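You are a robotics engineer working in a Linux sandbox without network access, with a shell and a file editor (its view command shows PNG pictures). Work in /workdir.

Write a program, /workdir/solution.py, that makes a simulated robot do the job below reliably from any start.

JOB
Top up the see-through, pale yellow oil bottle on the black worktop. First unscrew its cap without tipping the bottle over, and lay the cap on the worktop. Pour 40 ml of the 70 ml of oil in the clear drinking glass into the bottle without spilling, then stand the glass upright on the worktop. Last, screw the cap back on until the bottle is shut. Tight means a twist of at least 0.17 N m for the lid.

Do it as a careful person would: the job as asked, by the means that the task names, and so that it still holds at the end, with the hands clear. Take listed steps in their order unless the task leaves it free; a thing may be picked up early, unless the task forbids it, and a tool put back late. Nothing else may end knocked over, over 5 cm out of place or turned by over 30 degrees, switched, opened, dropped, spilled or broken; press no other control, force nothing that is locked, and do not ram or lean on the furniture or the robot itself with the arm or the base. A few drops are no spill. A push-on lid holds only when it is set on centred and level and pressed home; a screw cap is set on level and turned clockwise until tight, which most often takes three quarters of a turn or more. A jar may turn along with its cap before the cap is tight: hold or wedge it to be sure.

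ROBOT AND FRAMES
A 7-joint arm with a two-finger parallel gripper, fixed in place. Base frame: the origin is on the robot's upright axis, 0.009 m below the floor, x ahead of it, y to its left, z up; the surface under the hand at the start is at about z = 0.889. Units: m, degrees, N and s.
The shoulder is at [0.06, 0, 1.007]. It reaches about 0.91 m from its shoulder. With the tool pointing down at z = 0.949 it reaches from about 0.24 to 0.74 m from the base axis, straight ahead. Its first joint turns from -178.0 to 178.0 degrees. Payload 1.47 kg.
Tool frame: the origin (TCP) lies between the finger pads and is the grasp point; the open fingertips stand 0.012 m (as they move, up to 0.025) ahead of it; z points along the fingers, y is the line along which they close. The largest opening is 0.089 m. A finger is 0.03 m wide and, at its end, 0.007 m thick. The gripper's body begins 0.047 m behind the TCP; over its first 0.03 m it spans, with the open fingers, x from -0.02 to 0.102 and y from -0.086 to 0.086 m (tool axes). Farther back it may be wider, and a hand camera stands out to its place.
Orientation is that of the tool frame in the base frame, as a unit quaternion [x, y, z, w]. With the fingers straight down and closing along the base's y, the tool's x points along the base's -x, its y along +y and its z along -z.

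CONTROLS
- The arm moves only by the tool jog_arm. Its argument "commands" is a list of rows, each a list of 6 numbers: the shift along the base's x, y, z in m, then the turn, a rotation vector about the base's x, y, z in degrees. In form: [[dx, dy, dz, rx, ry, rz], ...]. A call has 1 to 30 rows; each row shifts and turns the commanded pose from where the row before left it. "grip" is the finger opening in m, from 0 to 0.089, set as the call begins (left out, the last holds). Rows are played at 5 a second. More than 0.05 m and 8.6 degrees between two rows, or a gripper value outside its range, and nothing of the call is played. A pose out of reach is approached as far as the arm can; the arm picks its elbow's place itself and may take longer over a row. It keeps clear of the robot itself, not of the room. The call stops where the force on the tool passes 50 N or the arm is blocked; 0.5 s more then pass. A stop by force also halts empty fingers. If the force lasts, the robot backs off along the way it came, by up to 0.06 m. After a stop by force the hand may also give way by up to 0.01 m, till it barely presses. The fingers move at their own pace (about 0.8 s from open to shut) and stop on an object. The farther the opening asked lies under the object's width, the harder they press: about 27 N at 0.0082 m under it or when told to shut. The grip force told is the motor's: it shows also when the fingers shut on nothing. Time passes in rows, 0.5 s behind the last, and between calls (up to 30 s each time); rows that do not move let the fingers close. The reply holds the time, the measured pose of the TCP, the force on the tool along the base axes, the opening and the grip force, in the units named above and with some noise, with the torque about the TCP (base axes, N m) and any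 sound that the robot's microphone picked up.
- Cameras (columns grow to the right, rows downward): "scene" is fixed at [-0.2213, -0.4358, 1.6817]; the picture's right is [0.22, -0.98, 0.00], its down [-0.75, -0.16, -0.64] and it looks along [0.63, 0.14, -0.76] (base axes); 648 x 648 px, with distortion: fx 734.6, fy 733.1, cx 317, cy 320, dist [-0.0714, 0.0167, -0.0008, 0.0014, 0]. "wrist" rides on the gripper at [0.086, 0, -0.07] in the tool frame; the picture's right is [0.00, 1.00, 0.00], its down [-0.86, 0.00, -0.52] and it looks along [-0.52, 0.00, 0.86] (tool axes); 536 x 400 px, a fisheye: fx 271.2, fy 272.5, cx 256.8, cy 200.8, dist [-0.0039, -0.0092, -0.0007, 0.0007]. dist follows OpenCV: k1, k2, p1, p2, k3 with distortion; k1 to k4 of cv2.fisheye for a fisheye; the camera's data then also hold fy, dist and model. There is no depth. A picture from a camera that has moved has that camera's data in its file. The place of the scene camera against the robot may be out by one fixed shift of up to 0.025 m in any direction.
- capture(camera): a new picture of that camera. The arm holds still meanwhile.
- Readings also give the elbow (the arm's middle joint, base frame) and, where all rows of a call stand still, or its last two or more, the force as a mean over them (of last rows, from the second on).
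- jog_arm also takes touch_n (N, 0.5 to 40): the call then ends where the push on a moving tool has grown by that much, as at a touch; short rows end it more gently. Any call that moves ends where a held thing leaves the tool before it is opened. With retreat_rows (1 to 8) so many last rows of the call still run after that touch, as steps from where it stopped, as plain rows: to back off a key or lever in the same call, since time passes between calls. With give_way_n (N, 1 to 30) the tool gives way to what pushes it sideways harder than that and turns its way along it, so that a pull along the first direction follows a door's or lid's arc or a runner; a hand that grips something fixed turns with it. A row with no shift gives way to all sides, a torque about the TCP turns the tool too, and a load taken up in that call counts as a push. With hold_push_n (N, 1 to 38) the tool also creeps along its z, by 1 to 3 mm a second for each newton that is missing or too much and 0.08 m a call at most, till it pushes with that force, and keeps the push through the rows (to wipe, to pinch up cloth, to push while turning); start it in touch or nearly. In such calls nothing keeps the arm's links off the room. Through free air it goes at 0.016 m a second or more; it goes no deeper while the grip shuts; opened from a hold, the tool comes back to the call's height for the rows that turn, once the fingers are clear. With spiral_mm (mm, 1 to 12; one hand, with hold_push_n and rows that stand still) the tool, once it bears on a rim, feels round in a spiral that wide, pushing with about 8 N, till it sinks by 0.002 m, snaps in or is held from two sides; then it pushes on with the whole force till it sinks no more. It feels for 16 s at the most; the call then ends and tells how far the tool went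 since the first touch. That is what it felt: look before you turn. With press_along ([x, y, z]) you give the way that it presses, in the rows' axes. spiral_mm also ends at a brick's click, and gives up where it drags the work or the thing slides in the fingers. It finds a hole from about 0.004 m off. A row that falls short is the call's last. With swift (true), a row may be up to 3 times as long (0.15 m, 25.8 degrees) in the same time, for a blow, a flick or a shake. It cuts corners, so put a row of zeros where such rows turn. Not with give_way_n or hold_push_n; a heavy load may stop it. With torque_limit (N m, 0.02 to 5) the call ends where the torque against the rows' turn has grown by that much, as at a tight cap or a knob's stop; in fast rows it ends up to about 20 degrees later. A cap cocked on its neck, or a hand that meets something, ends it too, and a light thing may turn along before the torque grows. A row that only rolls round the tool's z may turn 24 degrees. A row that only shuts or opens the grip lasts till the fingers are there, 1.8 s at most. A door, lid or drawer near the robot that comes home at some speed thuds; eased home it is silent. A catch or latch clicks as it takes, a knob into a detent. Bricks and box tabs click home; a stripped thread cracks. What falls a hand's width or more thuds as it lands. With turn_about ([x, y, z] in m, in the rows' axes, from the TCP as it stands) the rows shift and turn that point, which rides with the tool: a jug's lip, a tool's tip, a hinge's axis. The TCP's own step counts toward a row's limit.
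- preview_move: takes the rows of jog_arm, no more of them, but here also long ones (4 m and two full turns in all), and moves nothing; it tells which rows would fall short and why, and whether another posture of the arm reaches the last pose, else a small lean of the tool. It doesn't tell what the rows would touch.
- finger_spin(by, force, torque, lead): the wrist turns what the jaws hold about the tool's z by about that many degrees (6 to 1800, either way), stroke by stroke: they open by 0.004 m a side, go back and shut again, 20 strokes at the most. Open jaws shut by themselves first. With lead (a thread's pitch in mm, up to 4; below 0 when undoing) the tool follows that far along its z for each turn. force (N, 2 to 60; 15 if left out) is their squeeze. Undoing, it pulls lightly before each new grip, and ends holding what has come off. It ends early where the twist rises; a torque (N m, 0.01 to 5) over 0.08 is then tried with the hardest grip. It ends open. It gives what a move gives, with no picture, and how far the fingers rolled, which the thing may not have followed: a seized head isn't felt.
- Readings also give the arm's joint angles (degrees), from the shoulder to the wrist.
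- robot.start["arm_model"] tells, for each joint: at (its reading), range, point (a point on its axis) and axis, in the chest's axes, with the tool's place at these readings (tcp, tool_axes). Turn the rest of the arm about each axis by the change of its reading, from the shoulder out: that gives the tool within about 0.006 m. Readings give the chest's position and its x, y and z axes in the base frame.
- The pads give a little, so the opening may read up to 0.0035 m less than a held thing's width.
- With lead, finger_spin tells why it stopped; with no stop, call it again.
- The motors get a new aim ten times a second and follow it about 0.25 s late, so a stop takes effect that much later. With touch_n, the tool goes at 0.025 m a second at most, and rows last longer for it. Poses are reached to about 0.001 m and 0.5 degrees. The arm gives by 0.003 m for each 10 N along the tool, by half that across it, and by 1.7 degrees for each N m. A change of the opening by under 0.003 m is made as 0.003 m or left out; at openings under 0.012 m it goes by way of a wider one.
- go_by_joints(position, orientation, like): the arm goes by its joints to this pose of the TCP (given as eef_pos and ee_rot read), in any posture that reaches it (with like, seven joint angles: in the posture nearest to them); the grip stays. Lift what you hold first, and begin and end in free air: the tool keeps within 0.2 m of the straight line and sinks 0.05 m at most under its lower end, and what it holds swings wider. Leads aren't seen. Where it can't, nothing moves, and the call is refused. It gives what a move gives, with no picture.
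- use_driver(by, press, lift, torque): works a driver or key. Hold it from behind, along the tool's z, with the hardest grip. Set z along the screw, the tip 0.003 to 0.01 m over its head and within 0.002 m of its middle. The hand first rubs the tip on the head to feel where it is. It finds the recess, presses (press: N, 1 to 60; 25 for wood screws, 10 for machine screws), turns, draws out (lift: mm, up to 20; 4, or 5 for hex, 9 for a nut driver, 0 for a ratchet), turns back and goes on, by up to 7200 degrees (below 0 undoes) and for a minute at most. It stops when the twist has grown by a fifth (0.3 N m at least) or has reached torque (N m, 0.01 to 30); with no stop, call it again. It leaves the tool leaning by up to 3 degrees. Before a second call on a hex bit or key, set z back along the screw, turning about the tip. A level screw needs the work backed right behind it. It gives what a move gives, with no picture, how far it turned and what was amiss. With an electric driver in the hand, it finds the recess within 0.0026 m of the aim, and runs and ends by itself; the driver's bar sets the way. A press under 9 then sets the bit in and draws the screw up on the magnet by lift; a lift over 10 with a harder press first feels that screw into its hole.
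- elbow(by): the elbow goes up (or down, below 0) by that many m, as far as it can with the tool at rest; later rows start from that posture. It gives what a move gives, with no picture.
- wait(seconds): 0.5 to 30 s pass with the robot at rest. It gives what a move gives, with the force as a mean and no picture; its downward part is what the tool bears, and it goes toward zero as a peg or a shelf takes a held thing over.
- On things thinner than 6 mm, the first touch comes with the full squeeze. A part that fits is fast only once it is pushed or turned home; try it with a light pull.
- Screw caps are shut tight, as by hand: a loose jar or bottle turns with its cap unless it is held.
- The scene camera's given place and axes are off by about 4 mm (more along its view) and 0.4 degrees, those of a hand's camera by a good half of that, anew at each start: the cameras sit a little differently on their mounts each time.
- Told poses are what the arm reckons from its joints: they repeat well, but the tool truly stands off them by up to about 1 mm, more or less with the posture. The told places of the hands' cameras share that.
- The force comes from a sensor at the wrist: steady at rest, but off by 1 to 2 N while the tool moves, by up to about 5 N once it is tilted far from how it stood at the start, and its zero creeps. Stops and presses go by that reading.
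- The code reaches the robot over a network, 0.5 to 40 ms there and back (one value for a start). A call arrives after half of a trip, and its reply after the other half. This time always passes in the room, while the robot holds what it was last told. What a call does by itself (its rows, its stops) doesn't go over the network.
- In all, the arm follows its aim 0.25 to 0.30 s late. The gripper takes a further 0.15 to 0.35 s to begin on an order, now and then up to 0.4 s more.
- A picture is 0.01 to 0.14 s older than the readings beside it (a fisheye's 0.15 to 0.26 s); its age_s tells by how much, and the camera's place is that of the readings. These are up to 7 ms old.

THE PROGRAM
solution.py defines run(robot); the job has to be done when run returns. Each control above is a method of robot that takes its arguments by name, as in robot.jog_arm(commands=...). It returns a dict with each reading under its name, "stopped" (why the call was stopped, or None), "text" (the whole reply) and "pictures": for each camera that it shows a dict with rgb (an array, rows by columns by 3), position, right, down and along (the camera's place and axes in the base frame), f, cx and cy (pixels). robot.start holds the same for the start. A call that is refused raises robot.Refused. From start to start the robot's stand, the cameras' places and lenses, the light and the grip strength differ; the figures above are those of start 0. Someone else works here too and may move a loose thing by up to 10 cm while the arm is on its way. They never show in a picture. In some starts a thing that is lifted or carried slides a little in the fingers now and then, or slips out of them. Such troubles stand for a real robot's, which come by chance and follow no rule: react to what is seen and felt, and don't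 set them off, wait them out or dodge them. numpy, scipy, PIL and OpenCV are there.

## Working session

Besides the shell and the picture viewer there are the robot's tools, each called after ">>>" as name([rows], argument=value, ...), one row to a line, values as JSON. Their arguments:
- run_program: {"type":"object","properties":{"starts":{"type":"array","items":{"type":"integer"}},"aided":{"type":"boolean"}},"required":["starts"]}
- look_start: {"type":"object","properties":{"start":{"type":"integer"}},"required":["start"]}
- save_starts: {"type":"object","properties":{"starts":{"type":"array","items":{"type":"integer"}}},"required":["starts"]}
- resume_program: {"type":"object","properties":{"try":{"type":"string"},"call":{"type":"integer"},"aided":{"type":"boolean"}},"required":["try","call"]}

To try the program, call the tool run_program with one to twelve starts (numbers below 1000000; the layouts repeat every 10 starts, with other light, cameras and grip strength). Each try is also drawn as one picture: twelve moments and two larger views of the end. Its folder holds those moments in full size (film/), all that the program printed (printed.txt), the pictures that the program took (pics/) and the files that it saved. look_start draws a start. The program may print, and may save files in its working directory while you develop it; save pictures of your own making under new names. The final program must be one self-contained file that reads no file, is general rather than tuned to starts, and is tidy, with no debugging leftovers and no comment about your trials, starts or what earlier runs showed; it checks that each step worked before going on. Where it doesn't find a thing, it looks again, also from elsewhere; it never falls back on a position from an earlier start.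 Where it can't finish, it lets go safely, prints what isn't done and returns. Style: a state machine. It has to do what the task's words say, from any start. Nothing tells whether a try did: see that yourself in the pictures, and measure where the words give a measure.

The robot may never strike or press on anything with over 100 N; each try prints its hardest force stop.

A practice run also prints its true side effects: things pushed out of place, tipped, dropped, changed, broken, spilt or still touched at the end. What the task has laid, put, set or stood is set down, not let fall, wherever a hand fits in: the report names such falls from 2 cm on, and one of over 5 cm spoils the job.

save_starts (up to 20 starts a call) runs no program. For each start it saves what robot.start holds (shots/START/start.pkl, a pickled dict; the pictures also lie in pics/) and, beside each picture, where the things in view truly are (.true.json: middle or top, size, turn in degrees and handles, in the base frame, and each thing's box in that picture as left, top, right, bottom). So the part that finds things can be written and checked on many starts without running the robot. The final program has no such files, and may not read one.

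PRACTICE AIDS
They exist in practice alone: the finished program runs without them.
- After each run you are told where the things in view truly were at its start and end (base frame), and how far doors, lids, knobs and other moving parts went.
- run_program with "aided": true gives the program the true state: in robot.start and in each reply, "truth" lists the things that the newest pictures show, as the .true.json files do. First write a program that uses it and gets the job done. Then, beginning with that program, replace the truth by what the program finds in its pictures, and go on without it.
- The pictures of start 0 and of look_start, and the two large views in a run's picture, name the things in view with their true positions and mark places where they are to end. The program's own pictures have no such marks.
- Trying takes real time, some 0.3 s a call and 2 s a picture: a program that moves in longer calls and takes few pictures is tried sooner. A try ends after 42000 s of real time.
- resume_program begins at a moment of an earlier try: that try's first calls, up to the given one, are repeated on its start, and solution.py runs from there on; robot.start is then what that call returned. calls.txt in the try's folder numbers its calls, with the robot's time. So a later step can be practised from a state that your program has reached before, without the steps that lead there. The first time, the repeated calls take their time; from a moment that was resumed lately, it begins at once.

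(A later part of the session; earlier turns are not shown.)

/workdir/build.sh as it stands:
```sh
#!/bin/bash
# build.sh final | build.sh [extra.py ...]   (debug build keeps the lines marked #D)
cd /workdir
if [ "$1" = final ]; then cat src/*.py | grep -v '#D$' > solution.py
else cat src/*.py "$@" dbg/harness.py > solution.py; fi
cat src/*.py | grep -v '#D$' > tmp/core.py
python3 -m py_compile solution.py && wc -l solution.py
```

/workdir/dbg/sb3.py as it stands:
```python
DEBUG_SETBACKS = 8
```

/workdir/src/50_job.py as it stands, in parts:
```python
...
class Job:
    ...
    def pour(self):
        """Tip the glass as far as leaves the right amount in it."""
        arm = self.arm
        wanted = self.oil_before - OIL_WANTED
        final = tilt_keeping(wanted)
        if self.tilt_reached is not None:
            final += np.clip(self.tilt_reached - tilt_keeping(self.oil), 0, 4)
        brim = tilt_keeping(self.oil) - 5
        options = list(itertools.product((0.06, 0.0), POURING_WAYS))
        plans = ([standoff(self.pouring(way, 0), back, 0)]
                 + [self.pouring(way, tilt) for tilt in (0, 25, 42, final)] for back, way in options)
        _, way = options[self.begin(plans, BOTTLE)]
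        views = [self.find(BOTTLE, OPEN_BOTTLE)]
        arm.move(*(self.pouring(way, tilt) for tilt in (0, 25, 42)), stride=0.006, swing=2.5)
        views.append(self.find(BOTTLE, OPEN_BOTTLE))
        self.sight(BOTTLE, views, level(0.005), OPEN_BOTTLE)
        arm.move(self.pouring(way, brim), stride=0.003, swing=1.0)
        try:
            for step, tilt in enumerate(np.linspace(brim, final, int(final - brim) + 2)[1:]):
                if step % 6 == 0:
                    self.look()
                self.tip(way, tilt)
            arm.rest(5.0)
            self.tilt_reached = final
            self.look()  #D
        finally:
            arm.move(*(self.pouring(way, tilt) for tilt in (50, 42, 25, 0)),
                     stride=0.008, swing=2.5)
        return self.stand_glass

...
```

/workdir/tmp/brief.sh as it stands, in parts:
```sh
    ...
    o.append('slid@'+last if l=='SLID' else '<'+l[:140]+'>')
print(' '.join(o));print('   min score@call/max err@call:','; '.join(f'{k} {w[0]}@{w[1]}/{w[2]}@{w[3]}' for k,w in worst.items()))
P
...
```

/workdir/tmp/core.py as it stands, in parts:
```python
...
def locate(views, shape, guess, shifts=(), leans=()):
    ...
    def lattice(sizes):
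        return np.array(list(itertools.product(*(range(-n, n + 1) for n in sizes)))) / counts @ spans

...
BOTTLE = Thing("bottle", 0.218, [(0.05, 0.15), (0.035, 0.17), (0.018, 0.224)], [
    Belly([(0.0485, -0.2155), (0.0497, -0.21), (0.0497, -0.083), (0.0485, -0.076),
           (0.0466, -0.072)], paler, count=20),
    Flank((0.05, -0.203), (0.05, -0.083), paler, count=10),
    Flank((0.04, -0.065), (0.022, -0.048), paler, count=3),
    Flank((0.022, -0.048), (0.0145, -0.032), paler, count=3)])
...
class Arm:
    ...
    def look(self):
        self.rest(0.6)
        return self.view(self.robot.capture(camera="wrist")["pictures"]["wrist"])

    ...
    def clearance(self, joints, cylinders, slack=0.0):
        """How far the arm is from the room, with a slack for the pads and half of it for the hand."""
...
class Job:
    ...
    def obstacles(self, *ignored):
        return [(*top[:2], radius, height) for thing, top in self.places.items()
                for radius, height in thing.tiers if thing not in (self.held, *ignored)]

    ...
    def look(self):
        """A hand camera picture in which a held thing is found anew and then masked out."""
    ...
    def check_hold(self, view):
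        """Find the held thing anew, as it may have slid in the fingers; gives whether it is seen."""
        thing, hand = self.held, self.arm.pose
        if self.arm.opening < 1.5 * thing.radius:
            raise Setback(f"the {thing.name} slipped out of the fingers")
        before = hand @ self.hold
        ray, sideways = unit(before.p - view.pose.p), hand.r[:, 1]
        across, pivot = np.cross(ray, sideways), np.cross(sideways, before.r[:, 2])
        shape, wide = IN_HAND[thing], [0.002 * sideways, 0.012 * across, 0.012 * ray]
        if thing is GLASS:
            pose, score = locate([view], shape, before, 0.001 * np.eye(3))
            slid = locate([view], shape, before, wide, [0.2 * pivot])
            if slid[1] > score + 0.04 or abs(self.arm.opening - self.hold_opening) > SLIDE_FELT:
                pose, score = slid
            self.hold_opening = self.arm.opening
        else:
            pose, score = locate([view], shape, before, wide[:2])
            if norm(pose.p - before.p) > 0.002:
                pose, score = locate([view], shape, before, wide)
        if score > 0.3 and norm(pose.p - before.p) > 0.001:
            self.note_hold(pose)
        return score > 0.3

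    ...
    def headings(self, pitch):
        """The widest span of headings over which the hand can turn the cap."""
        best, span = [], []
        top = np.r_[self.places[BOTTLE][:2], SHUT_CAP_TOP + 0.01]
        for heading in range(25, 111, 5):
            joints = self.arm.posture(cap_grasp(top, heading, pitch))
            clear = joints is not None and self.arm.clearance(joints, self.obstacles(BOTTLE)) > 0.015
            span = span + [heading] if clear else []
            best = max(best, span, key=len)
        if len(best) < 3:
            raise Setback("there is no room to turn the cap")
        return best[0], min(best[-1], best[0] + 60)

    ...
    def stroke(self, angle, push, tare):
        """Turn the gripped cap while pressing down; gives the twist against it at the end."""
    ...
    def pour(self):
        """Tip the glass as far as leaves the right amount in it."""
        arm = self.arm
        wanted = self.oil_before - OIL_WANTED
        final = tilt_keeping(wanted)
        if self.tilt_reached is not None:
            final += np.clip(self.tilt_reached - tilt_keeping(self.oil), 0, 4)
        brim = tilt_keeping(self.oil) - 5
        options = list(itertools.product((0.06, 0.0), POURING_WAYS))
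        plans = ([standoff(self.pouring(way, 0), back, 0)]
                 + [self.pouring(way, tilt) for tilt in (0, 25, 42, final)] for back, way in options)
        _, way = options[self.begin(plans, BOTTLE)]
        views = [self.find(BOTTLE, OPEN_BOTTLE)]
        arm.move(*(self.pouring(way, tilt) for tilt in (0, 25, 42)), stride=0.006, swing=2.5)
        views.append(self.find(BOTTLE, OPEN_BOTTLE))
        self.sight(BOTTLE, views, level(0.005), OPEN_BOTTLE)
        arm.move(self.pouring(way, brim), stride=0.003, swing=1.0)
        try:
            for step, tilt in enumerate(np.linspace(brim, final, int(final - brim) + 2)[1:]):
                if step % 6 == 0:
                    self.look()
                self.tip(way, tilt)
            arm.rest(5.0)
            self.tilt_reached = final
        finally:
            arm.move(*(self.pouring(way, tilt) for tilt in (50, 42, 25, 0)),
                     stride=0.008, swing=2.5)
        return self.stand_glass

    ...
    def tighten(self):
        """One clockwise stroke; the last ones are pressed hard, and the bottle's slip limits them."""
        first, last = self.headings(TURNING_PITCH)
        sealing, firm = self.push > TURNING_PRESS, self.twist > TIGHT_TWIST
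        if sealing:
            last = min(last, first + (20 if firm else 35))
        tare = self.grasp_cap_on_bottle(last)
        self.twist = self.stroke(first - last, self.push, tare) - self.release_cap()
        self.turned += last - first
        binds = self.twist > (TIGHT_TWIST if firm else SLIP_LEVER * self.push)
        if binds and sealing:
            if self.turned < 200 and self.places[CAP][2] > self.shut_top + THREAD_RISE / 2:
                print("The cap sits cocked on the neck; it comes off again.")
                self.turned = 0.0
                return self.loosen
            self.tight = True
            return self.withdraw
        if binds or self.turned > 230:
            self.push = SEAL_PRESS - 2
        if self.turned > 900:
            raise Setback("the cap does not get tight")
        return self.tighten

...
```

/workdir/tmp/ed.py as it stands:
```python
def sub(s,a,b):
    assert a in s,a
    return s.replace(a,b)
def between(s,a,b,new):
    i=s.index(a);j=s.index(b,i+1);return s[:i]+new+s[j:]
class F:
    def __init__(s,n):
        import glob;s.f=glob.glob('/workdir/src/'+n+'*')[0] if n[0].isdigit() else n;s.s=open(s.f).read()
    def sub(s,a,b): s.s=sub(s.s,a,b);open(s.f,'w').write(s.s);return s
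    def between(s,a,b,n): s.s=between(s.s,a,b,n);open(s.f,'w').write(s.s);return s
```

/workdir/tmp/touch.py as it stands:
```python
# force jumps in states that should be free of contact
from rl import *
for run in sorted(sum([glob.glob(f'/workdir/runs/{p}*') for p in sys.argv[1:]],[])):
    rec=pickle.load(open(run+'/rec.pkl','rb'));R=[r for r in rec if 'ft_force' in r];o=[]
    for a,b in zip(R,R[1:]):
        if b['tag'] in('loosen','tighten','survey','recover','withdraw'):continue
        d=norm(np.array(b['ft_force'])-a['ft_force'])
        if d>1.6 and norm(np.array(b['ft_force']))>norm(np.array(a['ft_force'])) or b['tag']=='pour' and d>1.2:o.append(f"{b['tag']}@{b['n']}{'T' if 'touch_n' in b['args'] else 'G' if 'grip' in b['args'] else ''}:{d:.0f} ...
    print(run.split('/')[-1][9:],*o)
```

```bash
cd /workdir/tmp && python3 - <<'E'
from ed import *
j=F('50')
j.sub("            self.look()  #D\n","")
j.sub('"""Find the held thing anew, as it may have slid in the fingers; gives whether it is seen."""','"""Find the held thing anew, as it may have slid; gives whether it is seen."""')
j.sub('''            clear = joints is not None and self.arm.clearance(joints, self.obstacles(BOTTLE)) > 0.015''','''            clear = joints is not None and self.arm.clearance(joints, obstacles) > 0.015''').sub("        best, span = [], []\n","        best, span, obstacles = [], [], self.obstacles(BOTTLE)\n")
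j.sub('''for tilt in (0, 25, 42, final)] for back, way in options)''','''for tilt in (0, 25, 42, final)]
                 for back, way in options)''')
j.sub('"""One clockwise stroke; the last ones are pressed hard, and the bottle\'s slip limits them."""','"""One clockwise stroke. The last ones are pressed hard; the bottle\'s slip limits them."""')
F('30').sub("        return np.array(list(itertools.product(*(range(-n, n + 1) for n in sizes)))) / counts @ spans","        steps = itertools.product(*(range(-n, n + 1) for n in sizes))\n        return np.array(list(steps)) / counts @ spans")
E
cd ..; ./build.sh dbg/sb3.py
```

```text
1556 solution.py
```

>>> run_program(starts=[100,103,110,111,112,113,114,115,116,117,118,119])

```text
start 100: the program ran to its end; ended at 858 s after 585 calls; force stops 0; side effects: none; picture: runs/026_start100/film.png
truly, at the start (base frame, m): olive oil bottle middle [0.419, 0.543, 0.993], turned 39.0 degrees; table glass middle [0.435, 0.268, 0.929], turned 39.0 degrees; end worktop top [0.483, 0.309, 0.884], turned -51.0 degrees; souvenir magnet middle [0.011, 0.474, 1.281], turned -51.0 degrees; calendar magnet middle [0.006, 0.48, 1.187], turned -51.0 degrees; village magnet middle [-0.005, 0.493, 1.442], turned -51.0 degrees; round magnet middle [-0.051, 0.548, 1.247], turned -51.0 degrees; palm magnet middle [-0.056, 0.558, 1.331], turned -51.0 degrees; round magnet middle [-0.057, 0.555, 1.188], turned -51.0 degrees; lid middle [0.419, 0.543, 1.098], turned 39.0 degrees; wooden lid middle [0.266, 0.446, 0.973], turned 39.0 degrees; salt crock middle [0.266, 0.446, 0.922], turned 39.0 degrees
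truly, at the end (base frame, m): olive oil bottle middle [0.426, 0.55, 0.993], turned 40.0 degrees; table glass middle [0.432, 0.272, 0.929], turned 42.0 degrees; end worktop top [0.483, 0.309, 0.884], turned -51.0 degrees; lid middle [0.426, 0.55, 1.098], turned 129.0 degrees; wooden lid middle [0.266, 0.446, 0.973], turned 39.0 degrees; salt crock middle [0.266, 0.446, 0.922], turned 39.0 degrees; kitchen top drawer middle [0.434, 0.385, 0.773], slid to 0.0 (shut 0.0, open 0.405)
truly, parts that move: kitchen top drawer slides from 0 (shut) to 405 (open) mm: 0 at the start, 0 to 0 on the way, 0 at the end; kitchen upper drawer slides from 0 (shut) to 405 (open) mm: 0 at the start, 0 to 0 on the way, 0 at the end; kitchen lower drawer slides from 0 (shut) to 405 (open) mm: 0 at the start, 0 to 0 on the way, 0 at the end

start 103: the program ran to its end; ended at 680 s after 467 calls; force stops 0; side effects: none; picture: runs/026_start103/film.png
truly, at the start (base frame, m): olive oil bottle middle [0.641, -0.301, 0.988], turned -42.0 degrees; table glass middle [0.372, -0.363, 0.924], turned -42.0 degrees; end worktop top [0.42, -0.403, 0.879], turned -132.0 degrees; souvenir magnet middle [0.504, 0.09, 1.276], turned -132.0 degrees; calendar magnet middle [0.509, 0.096, 1.182], turned -132.0 degrees; village magnet middle [0.52, 0.109, 1.437], turned -132.0 degrees; round magnet middle [0.567, 0.164, 1.242], turned -132.0 degrees; palm magnet middle [0.575, 0.171, 1.326], turned -132.0 degrees; round magnet middle [0.573, 0.171, 1.183], turned -132.0 degrees; round magnet middle [0.608, 0.21, 1.233], turned -132.0 degrees; flower magnet middle [0.657, 0.263, 1.318], turned -132.0 degrees; flower magnet middle [0.66, 0.265, 1.228], turned -132.0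 degrees; freezer door middle [0.68, 0.243, 1.386], turned to 0.0 degrees (shut 0.0, open 110.0); flower magnet middle [0.658, 0.263, 1.17], turned -132.0 degrees
truly, at the end (base frame, m): olive oil bottle middle [0.638, -0.3, 0.988], turned -40.0 degrees; table glass middle [0.376, -0.36, 0.924], turned -39.0 degrees; end worktop top [0.42, -0.403, 0.879], turned -132.0 degrees; lid middle [0.638, -0.3, 1.093], turned 27.0 degrees; wooden lid middle [0.519, -0.166, 0.968], turned -42.0 degrees; salt crock middle [0.519, -0.166, 0.917], turned -42.0 degrees; kitchen top drawer middle [0.486, -0.342, 0.768], slid to 0.0 (shut 0.0, open 0.405)
truly, parts that move: freezer door turns from 0 (shut) to 110 (open) degrees: 0 at the start, 0 to 0 on the way, 0 at the end; kitchen top drawer slides from 0 (shut) to 405 (open) mm: 0 at the start, 0 to 0 on the way, 0 at the end; kitchen upper drawer slides from 0 (shut) to 405 (open) mm: 0 at the start, 0 to 0 on the way, 0 at the end; kitchen lower drawer slides from 0 (shut) to 405 (open) mm: 0 at the start, 0 to 0 on the way, 0 at the end

start 110: the program ran to its end; ended at 649 s after 462 calls; force stops 0; side effects: none; picture: runs/026_start110/film.png
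truly, at the start (base frame, m): olive oil bottle middle [0.419, 0.543, 0.993], turned 39.0 degrees; table glass middle [0.435, 0.268, 0.929], turned 39.0 degrees; end worktop top [0.483, 0.309, 0.884], turned -51.0 degrees; lid middle [0.419, 0.543, 1.098], turned 39.0 degrees
truly, at the end (base frame, m): olive oil bottle middle [0.417, 0.548, 0.993], turned 42.0 degrees; table glass middle [0.434, 0.263, 0.929], turned 39.0 degrees; end worktop top [0.483, 0.309, 0.884], turned -51.0 degrees; lid middle [0.417, 0.548, 1.098], turned 128.0 degrees; wooden lid middle [0.266, 0.446, 0.973], turned 39.0 degrees; salt crock middle [0.266, 0.446, 0.922], turned 39.0 degrees

start 111: the program ran to its end; ended at 812 s after 560 calls; force stops 0; side effects: none; picture: runs/026_start111/film.png
truly, at the start (base frame, m): olive oil bottle middle [0.627, 0.128, 0.988], turned -3.0 degrees; table glass middle [0.455, -0.088, 0.924], turned -3.0 degrees; end worktop top [0.518, -0.09, 0.879], turned -93.0 degrees
truly, at the end (base frame, m): olive oil bottle middle [0.629, 0.128, 0.988], turned -20.0 degrees; table glass middle [0.454, -0.073, 0.924], turned 0.0 degrees; end worktop top [0.518, -0.09, 0.879], turned -93.0 degrees; lid middle [0.629, 0.128, 1.093], turned 56.0 degrees; wooden lid middle [0.448, 0.157, 0.968], turned -3.0 degrees; salt crock middle [0.448, 0.157, 0.917], turned -3.0 degrees; kitchen top drawer middle [0.532, 0.0, 0.768], slid to 0.0 (shut 0.0, open 0.405)
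truly, parts that move: kitchen top drawer slides from 0 (shut) to 405 (open) mm: 0 at the start, 0 to 0 on the way, 0 at the end; kitchen upper drawer slides from 0 (shut) to 405 (open) mm: 0 at the start, 0 to 0 on the way, 0 at the end; kitchen lower drawer slides from 0 (shut) to 405 (open) mm: 0 at the start, 0 to 0 on the way, 0 at the end

start 112: the program ran to its end; ended at 673 s after 483 calls; force stops 0; side effects: none; picture: runs/026_start112/film.png
truly, at the start (base frame, m): olive oil bottle middle [0.287, 0.586, 0.987], turned 46.0 degrees; table glass middle [0.339, 0.315, 0.923], turned 46.0 degrees; end worktop top [0.381, 0.362, 0.878], turned -44.0 degrees; souvenir magnet middle [-0.109, 0.462, 1.275], turned -44.0 degrees; calendar magnet middle [-0.114, 0.467, 1.181], turned -44.0 degrees; round magnet middle [-0.181, 0.528, 1.241], turned -44.0 degrees; palm magnet middle [-0.187, 0.536, 1.325], turned -44.0 degrees; round magnet middle [-0.187, 0.534, 1.182], turned -44.0 degrees; wooden lid middle [0.148, 0.469, 0.967], turned 46.0 degrees; round magnet middle [-0.225, 0.57, 1.232], turned -44.0 degrees; lid middle [0.287, 0.586, 1.092], turned 46.0 degrees; salt crock middle [0.148, 0.469, 0.916], turned 46.0 degrees
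truly, at the end (base frame, m): olive oil bottle middle [0.285, 0.588, 0.987], turned 32.0 degrees; table glass middle [0.338, 0.317, 0.923], turned 47.0 degrees; end worktop top [0.381, 0.362, 0.878], turned -44.0 degrees; lid middle [0.285, 0.588, 1.092], turned 97.0 degrees; wooden lid middle [0.148, 0.469, 0.967], turned 46.0 degrees; salt crock middle [0.148, 0.469, 0.916], turned 46.0 degrees; kitchen top drawer middle [0.322, 0.43, 0.767], slid to 0.0 (shut 0.0, open 0.405)
truly, parts that move: kitchen top drawer slides from 0 (shut) to 405 (open) mm: 0 at the start, 0 to 0 on the way, 0 at the end; kitchen upper drawer slides from 0 (shut) to 405 (open) mm: 0 at the start, 0 to 0 on the way, 0 at the end; kitchen lower drawer slides from 0 (shut) to 405 (open) mm: 0 at the start, 0 to 0 on the way, 0 at the end

start 113: the program ran to its end; ended at 680 s after 481 calls; force stops 0; side effects: none; picture: runs/026_start113/film.png
truly, at the start (base frame, m): olive oil bottle middle [0.641, -0.301, 0.998], turned -42.0 degrees; table glass middle [0.372, -0.363, 0.934], turned -42.0 degrees; end worktop top [0.42, -0.403, 0.889], turned -132.0 degrees; souvenir magnet middle [0.504, 0.09, 1.285], turned -132.0 degrees; calendar magnet middle [0.509, 0.096, 1.191], turned -132.0 degrees; village magnet middle [0.52, 0.109, 1.446], turned -132.0 degrees; round magnet middle [0.567, 0.164, 1.251], turned -132.0 degrees; palm magnet middle [0.575, 0.171, 1.335], turned -132.0 degrees; round magnet middle [0.573, 0.171, 1.192], turned -132.0 degrees; wooden lid middle [0.519, -0.166, 0.978], turned -42.0 degrees; lid middle [0.641, -0.301, 1.102], turned -42.0 degrees
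truly, at the end (base frame, m): olive oil bottle middle [0.642, -0.299, 0.998], turned -61.0 degrees; table glass middle [0.369, -0.363, 0.934], turned -40.0 degrees; end worktop top [0.42, -0.403, 0.889], turned -132.0 degrees; lid middle [0.642, -0.299, 1.102], turned 22.0 degrees; wooden lid middle [0.519, -0.166, 0.978], turned -42.0 degrees; salt crock middle [0.519, -0.166, 0.926], turned -42.0 degrees; kitchen top drawer middle [0.486, -0.342, 0.777], slid to 0.0 (shut 0.0, open 0.405)
truly, parts that move: kitchen top drawer slides from 0 (shut) to 405 (open) mm: 0 at the start, 0 to 0 on the way, 0 at the end; kitchen upper drawer slides from 0 (shut) to 405 (open) mm: 0 at the start, 0 to 0 on the way, 0 at the end; kitchen lower drawer slides from 0 (shut) to 405 (open) mm: 0 at the start, 0 to 0 on the way, 0 at the end

start 114: the program ran to its end; ended at 650 s after 456 calls; force stops 0; side effects: none; picture: runs/026_start114/film.png
truly, at the start (base frame, m): olive oil bottle middle [0.393, 0.501, 0.989], turned 39.0 degrees; table glass middle [0.408, 0.225, 0.925], turned 39.0 degrees; end worktop top [0.456, 0.266, 0.88], turned -51.0 degrees; lid middle [0.393, 0.501, 1.093], turned 39.0 degrees; wooden lid middle [0.24, 0.404, 0.969], turned 39.0 degrees
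truly, at the end (base frame, m): olive oil bottle middle [0.392, 0.503, 0.989], turned 40.0 degrees; table glass middle [0.407, 0.22, 0.925], turned 40.0 degrees; end worktop top [0.456, 0.266, 0.88], turned -51.0 degrees; lid middle [0.392, 0.503, 1.093], turned 109.0 degrees; wooden lid middle [0.24, 0.404, 0.969], turned 39.0 degrees; salt crock middle [0.24, 0.404, 0.917], turned 39.0 degrees

start 115: the program ran to its end; ended at 737 s after 509 calls; force stops 0; side effects: none; picture: runs/026_start115/film.png
truly, at the start (base frame, m): olive oil bottle middle [0.249, 0.594, 0.995], turned 51.0 degrees; table glass middle [0.324, 0.328, 0.931], turned 51.0 degrees; end worktop top [0.362, 0.378, 0.886], turned -39.0 degrees; calendar magnet middle [-0.141, 0.441, 1.189], turned -39.0 degrees; wooden lid middle [0.12, 0.466, 0.975], turned 51.0 degrees; lid middle [0.249, 0.594, 1.1], turned 51.0 degrees; salt crock middle [0.12, 0.466, 0.924], turned 51.0 degrees
truly, at the end (base frame, m): olive oil bottle middle [0.246, 0.597, 0.995], turned 52.0 degrees; table glass middle [0.311, 0.337, 0.931], turned 53.0 degrees; end worktop top [0.362, 0.378, 0.886], turned -39.0 degrees; lid middle [0.246, 0.597, 1.1], turned 133.0 degrees; wooden lid middle [0.12, 0.466, 0.975], turned 51.0 degrees; salt crock middle [0.12, 0.466, 0.924], turned 51.0 degrees
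truly, parts that move: kitchen top drawer slides from 0 (shut) to 405 (open) mm: 0 at the start, 0 to 0 on the way, 0 at the end; kitchen upper drawer slides from 0 (shut) to 405 (open) mm: 0 at the start, 0 to 0 on the way, 0 at the end; kitchen lower drawer slides from 0 (shut) to 405 (open) mm: 0 at the start, 0 to 0 on the way, 0 at the end

start 116: the program ran to its end; ended at 651 s after 456 calls; force stops 0; side effects: none; picture: runs/026_start116/film.png
truly, at the start (base frame, m): olive oil bottle middle [0.303, 0.629, 0.985], turned 48.0 degrees; table glass middle [0.364, 0.36, 0.921], turned 48.0 degrees; end worktop top [0.405, 0.409, 0.876], turned -42.0 degrees; calendar magnet middle [-0.094, 0.498, 1.179], turned -42.0 degrees; wooden lid middle [0.168, 0.508, 0.965], turned 48.0 degrees; lid middle [0.303, 0.629, 1.09], turned 48.0 degrees
truly, at the end (base frame, m): olive oil bottle middle [0.298, 0.632, 0.985], turned 49.0 degrees; table glass middle [0.359, 0.36, 0.921], turned 49.0 degrees; end worktop top [0.405, 0.409, 0.876], turned -42.0 degrees; lid middle [0.298, 0.632, 1.09], turned 128.0 degrees; wooden lid middle [0.168, 0.508, 0.965], turned 48.0 degrees; salt crock middle [0.168, 0.508, 0.914], turned 48.0 degrees; kitchen top drawer middle [0.343, 0.475, 0.765], slid to 0.0 (shut 0.0, open 0.405)
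truly, parts that move: kitchen top drawer slides from 0 (shut) to 405 (open) mm: 0 at the start, 0 to 0 on the way, 0 at the end; kitchen upper drawer slides from 0 (shut) to 405 (open) mm: 0 at the start, 0 to 0 on the way, 0 at the end; kitchen lower drawer slides from 0 (shut) to 405 (open) mm: 0 at the start, 0 to 0 on the way, 0 at the end

start 117: the program ran to its end; ended at 668 s after 458 calls; force stops 0; side effects: none; picture: runs/026_start117/film.png
truly, at the start (base frame, m): olive oil bottle middle [0.345, 0.545, 0.985], turned 44.0 degrees; table glass middle [0.387, 0.272, 0.921], turned 44.0 degrees; end worktop top [0.431, 0.317, 0.876], turned -46.0 degrees; souvenir magnet middle [-0.055, 0.438, 1.272], turned -46.0 degrees; lid middle [0.345, 0.545, 1.089], turned 44.0 degrees; wooden lid middle [0.202, 0.434, 0.965], turned 44.0 degrees; calendar magnet middle [-0.06, 0.443, 1.179], turned -46.0 degrees
truly, at the end (base frame, m): olive oil bottle middle [0.343, 0.549, 0.985], turned 49.0 degrees; table glass middle [0.389, 0.272, 0.921], turned 45.0 degrees; end worktop top [0.431, 0.317, 0.876], turned -46.0 degrees; lid middle [0.343, 0.549, 1.089], turned 121.0 degrees; wooden lid middle [0.202, 0.434, 0.965], turned 44.0 degrees; salt crock middle [0.202, 0.434, 0.914], turned 44.0 degrees; kitchen top drawer middle [0.374, 0.388, 0.765], slid to 0.0 (shut 0.0, open 0.405)
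truly, parts that move: kitchen top drawer slides from 0 (shut) to 405 (open) mm: 0 at the start, 0 to 0 on the way, 0 at the end; kitchen upper drawer slides from 0 (shut) to 405 (open) mm: 0 at the start, 0 to 0 on the way, 0 at the end; kitchen lower drawer slides from 0 (shut) to 405 (open) mm: 0 at the start, 0 to 0 on the way, 0 at the end

start 118: the program ran to its end; ended at 665 s after 469 calls; force stops 0; side effects: none; picture: runs/026_start118/film.png
truly, at the start (base frame, m): olive oil bottle middle [0.564, 0.206, 0.995], turned 5.0 degrees; table glass middle [0.425, -0.032, 0.932], turned 5.0 degrees; end worktop top [0.488, -0.025, 0.886], turned -85.0 degrees; lid middle [0.564, 0.206, 1.1], turned 5.0 degrees; wooden lid middle [0.383, 0.21, 0.976], turned 5.0 degrees; souvenir magnet middle [0.185, 0.374, 1.283], turned -85.0 degrees
truly, at the end (base frame, m): olive oil bottle middle [0.571, 0.207, 0.995], turned 2.0 degrees; table glass middle [0.425, -0.031, 0.932], turned 8.0 degrees; end worktop top [0.488, -0.025, 0.886], turned -85.0 degrees; lid middle [0.571, 0.207, 1.1], turned 96.0 degrees; wooden lid middle [0.383, 0.21, 0.976], turned 5.0 degrees; salt crock middle [0.383, 0.21, 0.924], turned 5.0 degrees; kitchen top drawer middle [0.488, 0.066, 0.775], slid to 0.0 (shut 0.0, open 0.405)
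truly, parts that move: kitchen top drawer slides from 0 (shut) to 405 (open) mm: 0 at the start, 0 to 0 on the way, 0 at the end; kitchen upper drawer slides from 0 (shut) to 405 (open) mm: 0 at the start, 0 to 0 on the way, 0 at the end; kitchen lower drawer slides from 0 (shut) to 405 (open) mm: 0 at the start, 0 to 0 on the way, 0 at the end

start 119: the program ran to its end; ended at 932 s after 627 calls; force stops 0; side effects: none; picture: runs/026_start119/film.png
truly, at the start (base frame, m): olive oil bottle middle [0.328, 0.542, 0.986], turned 46.0 degrees; table glass middle [0.38, 0.271, 0.922], turned 46.0 degrees; end worktop top [0.422, 0.318, 0.877], turned -44.0 degrees; souvenir magnet middle [-0.068, 0.419, 1.273], turned -44.0 degrees; calendar magnet middle [-0.073, 0.424, 1.179], turned -44.0 degrees; lid middle [0.328, 0.542, 1.09], turned 46.0 degrees; wooden lid middle [0.189, 0.426, 0.966], turned 46.0 degrees; salt crock middle [0.189, 0.426, 0.914], turned 46.0 degrees
truly, at the end (base frame, m): olive oil bottle middle [0.326, 0.546, 0.986], turned 30.0 degrees; table glass middle [0.372, 0.293, 0.922], turned 49.0 degrees; end worktop top [0.422, 0.318, 0.877], turned -44.0 degrees; lid middle [0.326, 0.546, 1.09], turned 125.0 degrees; wooden lid middle [0.189, 0.426, 0.966], turned 46.0 degrees; salt crock middle [0.189, 0.426, 0.914], turned 46.0 degrees; kitchen top drawer middle [0.363, 0.387, 0.765], slid to 0.0 (shut 0.0, open 0.405)
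truly, parts that move: kitchen top drawer slides from 0 (shut) to 405 (open) mm: 0 at the start, 0 to 0 on the way, 0 at the end; kitchen upper drawer slides from 0 (shut) to 405 (open) mm: 0 at the start, 0 to 0 on the way, 0 at the end; kitchen lower drawer slides from 0 (shut) to 405 (open) mm: 0 at the start, 0 to 0 on the way, 0 at the end
```

```bash
cd /workdir; ls runs | tail -13 | tr '\n' ' '; tmp/brief.sh 12 | sed 's/\[survey@0\] //; s/min score@call\/max err@call: //; s/\/0@[0-9]*//g'; cd tmp; python3 touch.py 026
```

```text
025_start102 026_start100 026_start103 026_start110 026_start111 026_start112 026_start113 026_start114 026_start115 026_start116 026_start117 026_start118 026_start119 == 026_start100
<lying [ 0.1614 -0.336   0.008 ] 0.6003233324579832 [ 0.1695 -0.3364  0.017 ] 138.30494709543476 0.5494976806640625> [loosen@21] 0.13/36 -0.08/22 -0.03/22 0.05/22 0.01/22 -0.01/22 [lift_cap@183] [lay_cap@204] [reach_glass@219] [gauge@225] oil 70.4 [lift_glass@231] slid@239 <lift_glass: the glass has slid too far in the fingers to pour from> [recover@239] slid@242 <lying [ 0.3326 -0.2339  0.008 ] 0.8734089987618583 [ 0.33   -0.2343  0.017 ] 16.541419512788515 0.8134990692138672> [reach_glass@263] [gauge@268] oil 70.5 [lift_glass@274] slid@282 <lift_glass: the glass has slid too far in the fingers to pour from> [recover@282] <lying [ 0.3326 -0.2337  0.008 ] 0.8732090541294643 [ 0.3304 -0.2344  0.017 ] 13.874353304350182 0.817792728969029> [reach_glass@306] [gauge@311] oil 69.8 [lift_glass@317] slid@325 <lift_glass: the glass has slid too far in the fingers to pour from> [recover@325] <lying [ 0.3327 -0.2339  0.008 ] 0.8738671439034599 [ 0.3302 -0.2345  0.017 ] 16.884091498980382 0.8139676230294364> [reach_glass@349] [gauge@354] oil 69.8 [lift_glass@360] [pour@368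] [stand_glass@405] [gauge@411] oil 30.5 [take_cap@418] [seat_cap@435] landed[-0. 0.3279 -0.0992 0.2247] [tighten@449] 0.03/22 0.01/22 0.07/22 0.08/22 0.47/34 [withdraw@580] <The bottle is shut, with 40 ml poured in.> <calls 585 clock None cpu 92>
   seen bottle 0.47@374; seen glass 0.64@414; seen crock 0.59@21; seen cap 0.46@451; held cap 0.6@206; held glass 0.5@401
== 026_start103
<lying [ 0.1505 -0.3262  0.008 ] 0.5344734191894531 [ 0.0006 -0.4676  0.017 ] 2.7480881799964325 0.5438559940883092> [loosen@21] 0.03/36 0.03/22 -0.01/22 0.06/22 0.05/22 0.04/22 [lift_cap@193] [lay_cap@214] slid@223 [reach_glass@229] [gauge@235] oil 70.2 [lift_glass@241] [pour@249] slid@256 [stand_glass@287] [gauge@293] oil 32.1 [take_cap@300] [seat_cap@317] slid@323 landed[ 0.0005 0.3223 -0.0972 0.2255] [tighten@331] -0.01/22 0.03/22 0.04/22 0.06/22 0.29/34 [withdraw@462] <The bottle is shut, with 38 ml poured in.> <calls 467 clock None cpu 46>
   seen bottle 0.49@256; seen glass 0.64@238; seen crock 0.62@21; seen cap 0.54@333; held cap 0.66@216; held glass 0.49@253
== 026_start110
<lying [ 0.1644 -0.3356  0.008 ] 0.5567994228629178 [ 0.1711 -0.3348  0.017 ] 149.8281131771773 0.5482408796037946> [loosen@21] 0.08/36 0.09/22 0.05/22 -0.02/22 -0.01/22 0.04/22 [lift_cap@187] [lay_cap@208] [reach_glass@223] [gauge@229] oil 70.2 [lift_glass@235] [pour@243] [stand_glass@280] [gauge@286] oil 30.7 [take_cap@293] [seat_cap@310] landed[-0.0009 0.3195 -0.0925 0.2245] [tighten@324] -0.01/22 0.02/22 -0.04/22 0.00/22 0.42/34 [withdraw@457] <The bottle is shut, with 40 ml poured in.> <calls 462 clock None cpu 37>
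   seen bottle 0.46@250; seen glass 0.68@235; seen crock 0.61@21; seen cap 0.46@326; held cap 0.61@210; held glass 0.53@277
== 026_start111
<lying [ 0.1659 -0.3346  0.008 ] 0.5470275282859802 [ 0.1721 -0.3327  0.017 ] 161.0893955357144 0.5241208212716238> [loosen@21] 0.12/36 0.05/22 0.04/22 0.03/22 0.03/22 0.01/22 [lift_cap@186] [lay_cap@207] [reach_glass@221] [gauge@227] oil 70.2 [lift_glass@233] slid@241 <lift_glass: the glass has slid too far in the fingers to pour from> [recover@241] <lying [ 0.3302 -0.2266  0.008 ] 0.8753887176513672 [ 0.3282 -0.2276  0.017 ] 14.570494951609076 0.8186171940394811> [reach_glass@265] [gauge@270] oil 70.5 [lift_glass@276] slid@284 <lift_glass: the glass has slid too far in the fingers to pour from> [recover@284] <lying [ 0.3302 -0.2266  0.008 ] 0.8759519304547991 [ 0.3279 -0.2274  0.017 ] 15.963756532131391 0.811372811453683> [reach_glass@308] [gauge@313] oil 70.9 [lift_glass@319] [pour@327] slid@333 [stand_glass@363] slid@366 [gauge@369] oil 30.2 [take_cap@376] [seat_cap@393] landed[ 0.0007 0.3249 -0.0946 0.2249] [tighten@407] 0.08/22 0.01/22 -0.03/22 0.05/22 0.20/34 0.26/34 [withdraw@555] <The bottle is shut, with 40 ml poured in.> <calls 560 clock None cpu 81>
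   seen bottle 0.47@333; seen glass 0.56@372; seen crock 0.6@21; seen cap 0.52@409; held cap 0.64@396; held glass 0.49@330
== 026_start112
<lying [ 0.1605 -0.341   0.008 ] 0.5576040094549005 [ 0.1702 -0.3393  0.017 ] 152.74808817999644 0.5427550179617745> [loosen@21] 0.04/36 0.02/22 0.02/22 0.01/22 0.02/22 0.01/22 [lift_cap@180] [lay_cap@201] slid@211 [reach_glass@217] [gauge@223] oil 70.9 [lift_glass@229] slid@237 [pour@237] [stand_glass@274] [gauge@280] oil 30.5 [take_cap@287] [seat_cap@304] landed[ 0.0001 0.3199 -0.0997 0.2247] [tighten@318] 0.00/22 0.04/22 0.02/22 -0.00/22 0.22/34 0.30/34 [withdraw@478] <The bottle is shut, with 40 ml poured in.> <calls 483 clock None cpu 39>
   seen bottle 0.47@244; seen glass 0.51@286; seen crock 0.6@21; seen cap 0.54@320; held cap 0.62@203; held glass 0.48@271
== 026_start113
<lying [ 0.1562 -0.3296  0.008 ] 0.549914063525801 [ 0.1636 -0.3294  0.017 ] 142.64943863037624 0.522957029796782> [loosen@21] 0.09/36 -0.05/22 0.01/22 0.01/22 0.07/22 -0.01/22 [lift_cap@187] [lay_cap@208] [reach_glass@223] [gauge@229] oil 70.5 [lift_glass@235] [pour@243] slid@246 [stand_glass@279] [gauge@285] oil 29.2 [take_cap@292] [seat_cap@309] slid@312 landed[-0.0009 0.3207 -0.0956 0.224 ] [tighten@323] -0.09/22 0.01/22 0.03/22 -0.03/22 0.18/34 0.38/34 [withdraw@476] <The bottle is shut, with 41 ml poured in.> <calls 481 clock None cpu 39>
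   seen bottle 0.47@249; seen glass 0.62@288; seen crock 0.59@21; seen cap 0.55@21; held cap 0.64@315; held glass 0.47@276
== 026_start114
<lying [ 0.1647 -0.3367  0.008 ] 0.5414823716686618 [ 0.1695 -0.3354  0.017 ] 152.46220172952897 0.5527554889057957> [loosen@21] 0.05/36 0.04/22 0.02/22 0.00/22 0.01/22 0.02/22 [lift_cap@187] [lay_cap@208] [reach_glass@226] [gauge@232] oil 70.2 [lift_glass@238] slid@246 [pour@246] slid@253 [stand_glass@284] [gauge@290] oil 31.0 [take_cap@297] [seat_cap@314] landed[-0.0004 0.3238 -0.0997 0.2243] [tighten@328] -0.02/22 0.02/22 -0.00/22 0.00/22 0.31/34 [withdraw@451] <The bottle is shut, with 39 ml poured in.> <calls 456 clock None cpu 44>
   seen bottle 0.46@253; seen glass 0.56@235; seen crock 0.59@21; seen cap 0.48@330; held cap 0.61@210; held glass 0.46@280
== 026_start115
<lying [ 0.1663 -0.3342  0.008 ] 0.5236466204533812 [ 0.174  -0.3349  0.017 ] 151.14576283811783 0.538530026949369> [loosen@21] 0.07/36 -0.01/22 0.04/22 0.02/22 -0.00/22 0.01/22 [lift_cap@185] [lay_cap@206] [reach_glass@224] [gauge@230] oil 70.4 [lift_glass@236] [pour@244] slid@248 <pour: the glass has slid too far in the fingers to pour from> [recover@248] <lying [ 0.3305 -0.231   0.008 ] 0.892644282749721 [ 0.3286 -0.2316  0.017 ] 11.859779120890266 0.8311785016741071> [reach_glass@272] [gauge@277] oil 70.2 [lift_glass@283] [pour@291] slid@294 slid@297 slid@308 slid@324 [stand_glass@327] slid@330 [gauge@333] oil 29.4 [take_cap@340] [seat_cap@357] landed[-0.0012 0.3227 -0.0955 0.2244] [tighten@371] 0.01/22 0.03/22 -0.00/22 0.00/22 0.24/34 [withdraw@504] <The bottle is shut, with 41 ml poured in.> <calls 509 clock None cpu 61>
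   seen bottle 0.48@297; seen glass 0.66@233; seen crock 0.62@21; seen cap 0.55@373; held cap 0.65@208; held glass 0.48@324
== 026_start116
<lying [ 0.1677 -0.3384  0.008 ] 0.5437950491905212 [ 0.1744 -0.3381  0.017 ] 161.64010042620285 0.5551460728500829> [loosen@21] 0.13/36 0.06/22 -0.00/22 -0.02/22 0.04/22 0.02/22 [lift_cap@188] [lay_cap@209] slid@211 [reach_glass@225] [gauge@231] oil 70.5 [lift_glass@237] [pour@245] slid@252 [stand_glass@282] [gauge@288] oil 29.0 [take_cap@295] [seat_cap@312] landed[ 0.0001 0.3239 -0.0989 0.2242] [tighten@327] 0.01/22 -0.01/22 -0.03/22 0.00/22 0.24/34 [withdraw@451] <The bottle is shut, with 42 ml poured in.> <calls 456 clock None cpu 43>
   seen bottle 0.48@252; seen glass 0.65@234; seen crock 0.62@21; seen cap 0.49@329; held cap 0.63@211; held glass 0.48@271
== 026_start117
<lying [ 0.1628 -0.3361  0.008 ] 0.5718258539835612 [ 0.1746 -0.3416  0.017 ] 116.9090299965168 0.5378779054598044> [loosen@21] 0.04/36 0.03/22 0.02/22 -0.03/22 0.03/22 -0.02/22 [lift_cap@183] [lay_cap@204] [reach_glass@219] [gauge@225] oil 71.3 [lift_glass@231] slid@239 [pour@239] [stand_glass@276] [gauge@282] oil 32.5 [take_cap@289] [seat_cap@306] landed[-0.0006 0.3255 -0.0962 0.2245] [tighten@320] 0.02/22 0.04/22 0.05/22 0.08/22 0.32/34 [withdraw@453] <The bottle is shut, with 39 ml poured in.> <calls 458 clock None cpu 40>
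   seen bottle 0.48@246; seen glass 0.57@285; seen crock 0.59@21; seen cap 0.49@322; held cap 0.6@206; held glass 0.49@243
== 026_start118
<lying [ 0.1554 -0.3241  0.008 ] 0.5589575944123445 [ 0.1499 -0.3265  0.017 ] 14.57421619798082 0.541527339390346> [loosen@18] 0.08/36 0.07/22 0.05/22 0.03/22 -0.00/22 0.04/22 [lift_cap@196] [lay_cap@217] [reach_glass@232] [gauge@238] oil 70.2 [lift_glass@244] slid@252 [pour@252] slid@255 slid@258 [stand_glass@289] slid@292 [gauge@295] oil 31.2 [take_cap@302] [seat_cap@319] landed[-0.0002 0.3254 -0.0971 0.2245] [tighten@333] 0.03/22 0.04/22 -0.00/22 0.00/22 0.24/34 [withdraw@462] <The bottle is shut, with 39 ml poured in.> <calls 468 clock None cpu 34>
   seen bottle 0.46@258; seen glass 0.6@298; seen crock 0.6@18; seen cap 0.48@335; held cap 0.58@219; held glass 0.49@255
== 026_start119
<lying [ 0.1665 -0.3357  0.008 ] 0.5457858716027212 [ 0.1705 -0.3356  0.017 ] 143.32673354677752 0.5445463461954085> [loosen@21] 0.02/36 0.04/22 -0.02/22 -0.03/22 0.06/22 0.06/22 [lift_cap@189] [lay_cap@210] <!! call 219 jog_arm stopped: stopped in row 11: the held thing left the tool; the commanded pose is now the measured one> <lay_cap: stopped in row 11: the held thing left the tool; the commanded pose is now the measured one> [recover@219] <lying [ 0.3571 -0.2403  0.008 ] 0.8658421652657645 [ 0.3546 -0.2409  0.017 ] 11.96948637301049 0.8304144723074777> [reach_glass@237] [gauge@242] oil 70.7 [lift_glass@248] slid@256 <lift_glass: the glass has slid too far in the fingers to pour from> [recover@256] slid@259 <lying [ 0.3571 -0.2406  0.008 ] 0.8674721309116908 [ 0.3545 -0.2411  0.017 ] 8.698796154646557 0.8270797184535436> [reach_glass@280] [gauge@285] oil 70.5 [lift_glass@297] slid@305 <lift_glass: the glass has slid too far in the fingers to pour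 from> [recover@305] <lying [ 0.3574 -0.2405  0.008 ] 0.8666364397321429 [ 0.3547 -0.2411  0.017 ] 11.36501396008267 0.8288477761404854> [reach_glass@329] [gauge@334] oil 70.2 [lift_glass@340] slid@348 <lift_glass: the glass has slid too far in the fingers to pour from> [recover@348] slid@351 <lying [ 0.357  -0.2405  0.008 ] 0.8662972586495535 [ 0.3542 -0.2411  0.017 ] 12.625836878849551 0.8284244537353516> [reach_glass@372] [gauge@377] oil 70.5 [lift_glass@383] [pour@391] slid@394 [stand_glass@428] [gauge@434] oil 30.8 [take_cap@441] [seat_cap@458] landed[-0.0005 0.323 -0.0959 0.2244] [tighten@472] -0.02/22 0.06/22 0.06/22 0.00/22 0.22/34 0.29/34 [withdraw@622] <The bottle is shut, with 40 ml poured in.> <calls 627 clock None cpu 106>
   seen bottle 0.46@397; seen glass 0.61@383; seen crock 0.59@21; seen cap 0.47@474; held cap 0.6@212; held glass 0.5@424
100 lift_glass@237:3 lift_glass@280:2 lift_glass@323:2 lift_glass@366:2 seat_cap@446T:3
103 lift_glass@247:2 stand_glass@292T:2
110 lift_glass@241:3
111 lift_glass@239:2 lift_glass@282:3 lift_glass@325:2
112 lift_glass@235:2
113 lift_glass@241:2
114 lift_glass@244:2
115 lift_glass@242:3 lift_glass@289:2
116 lift_glass@243:2
117 lift_glass@237:2 seat_cap@317T:3
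118 lift_glass@250:3
119 lift_glass@254:2 lift_glass@303:2 lift_glass@346:2 lift_glass@389:3
```

```bash
cd /workdir && ls && cat build.sh && wc -l src/*.py
```

```text
__pycache__
build.sh
dbg
pics
runs
shots
solution.py
src
src_v023
start0
tmp
#!/bin/bash
# build.sh final | build.sh [extra.py ...]   (debug build keeps the lines marked #D)
cd /workdir
if [ "$1" = final ]; then cat src/*.py | grep -v '#D$' > solution.py
else cat src/*.py "$@" dbg/harness.py > solution.py; fi
cat src/*.py | grep -v '#D$' > tmp/core.py
python3 -m py_compile solution.py && wc -l solution.py
   70 src/00_head.py
   74 src/05_geom.py
  138 src/10_view.py
   40 src/20_room.py
  130 src/30_outline.py
  103 src/35_things.py
  304 src/40_arm.py
  620 src/50_job.py
 1479 total
```

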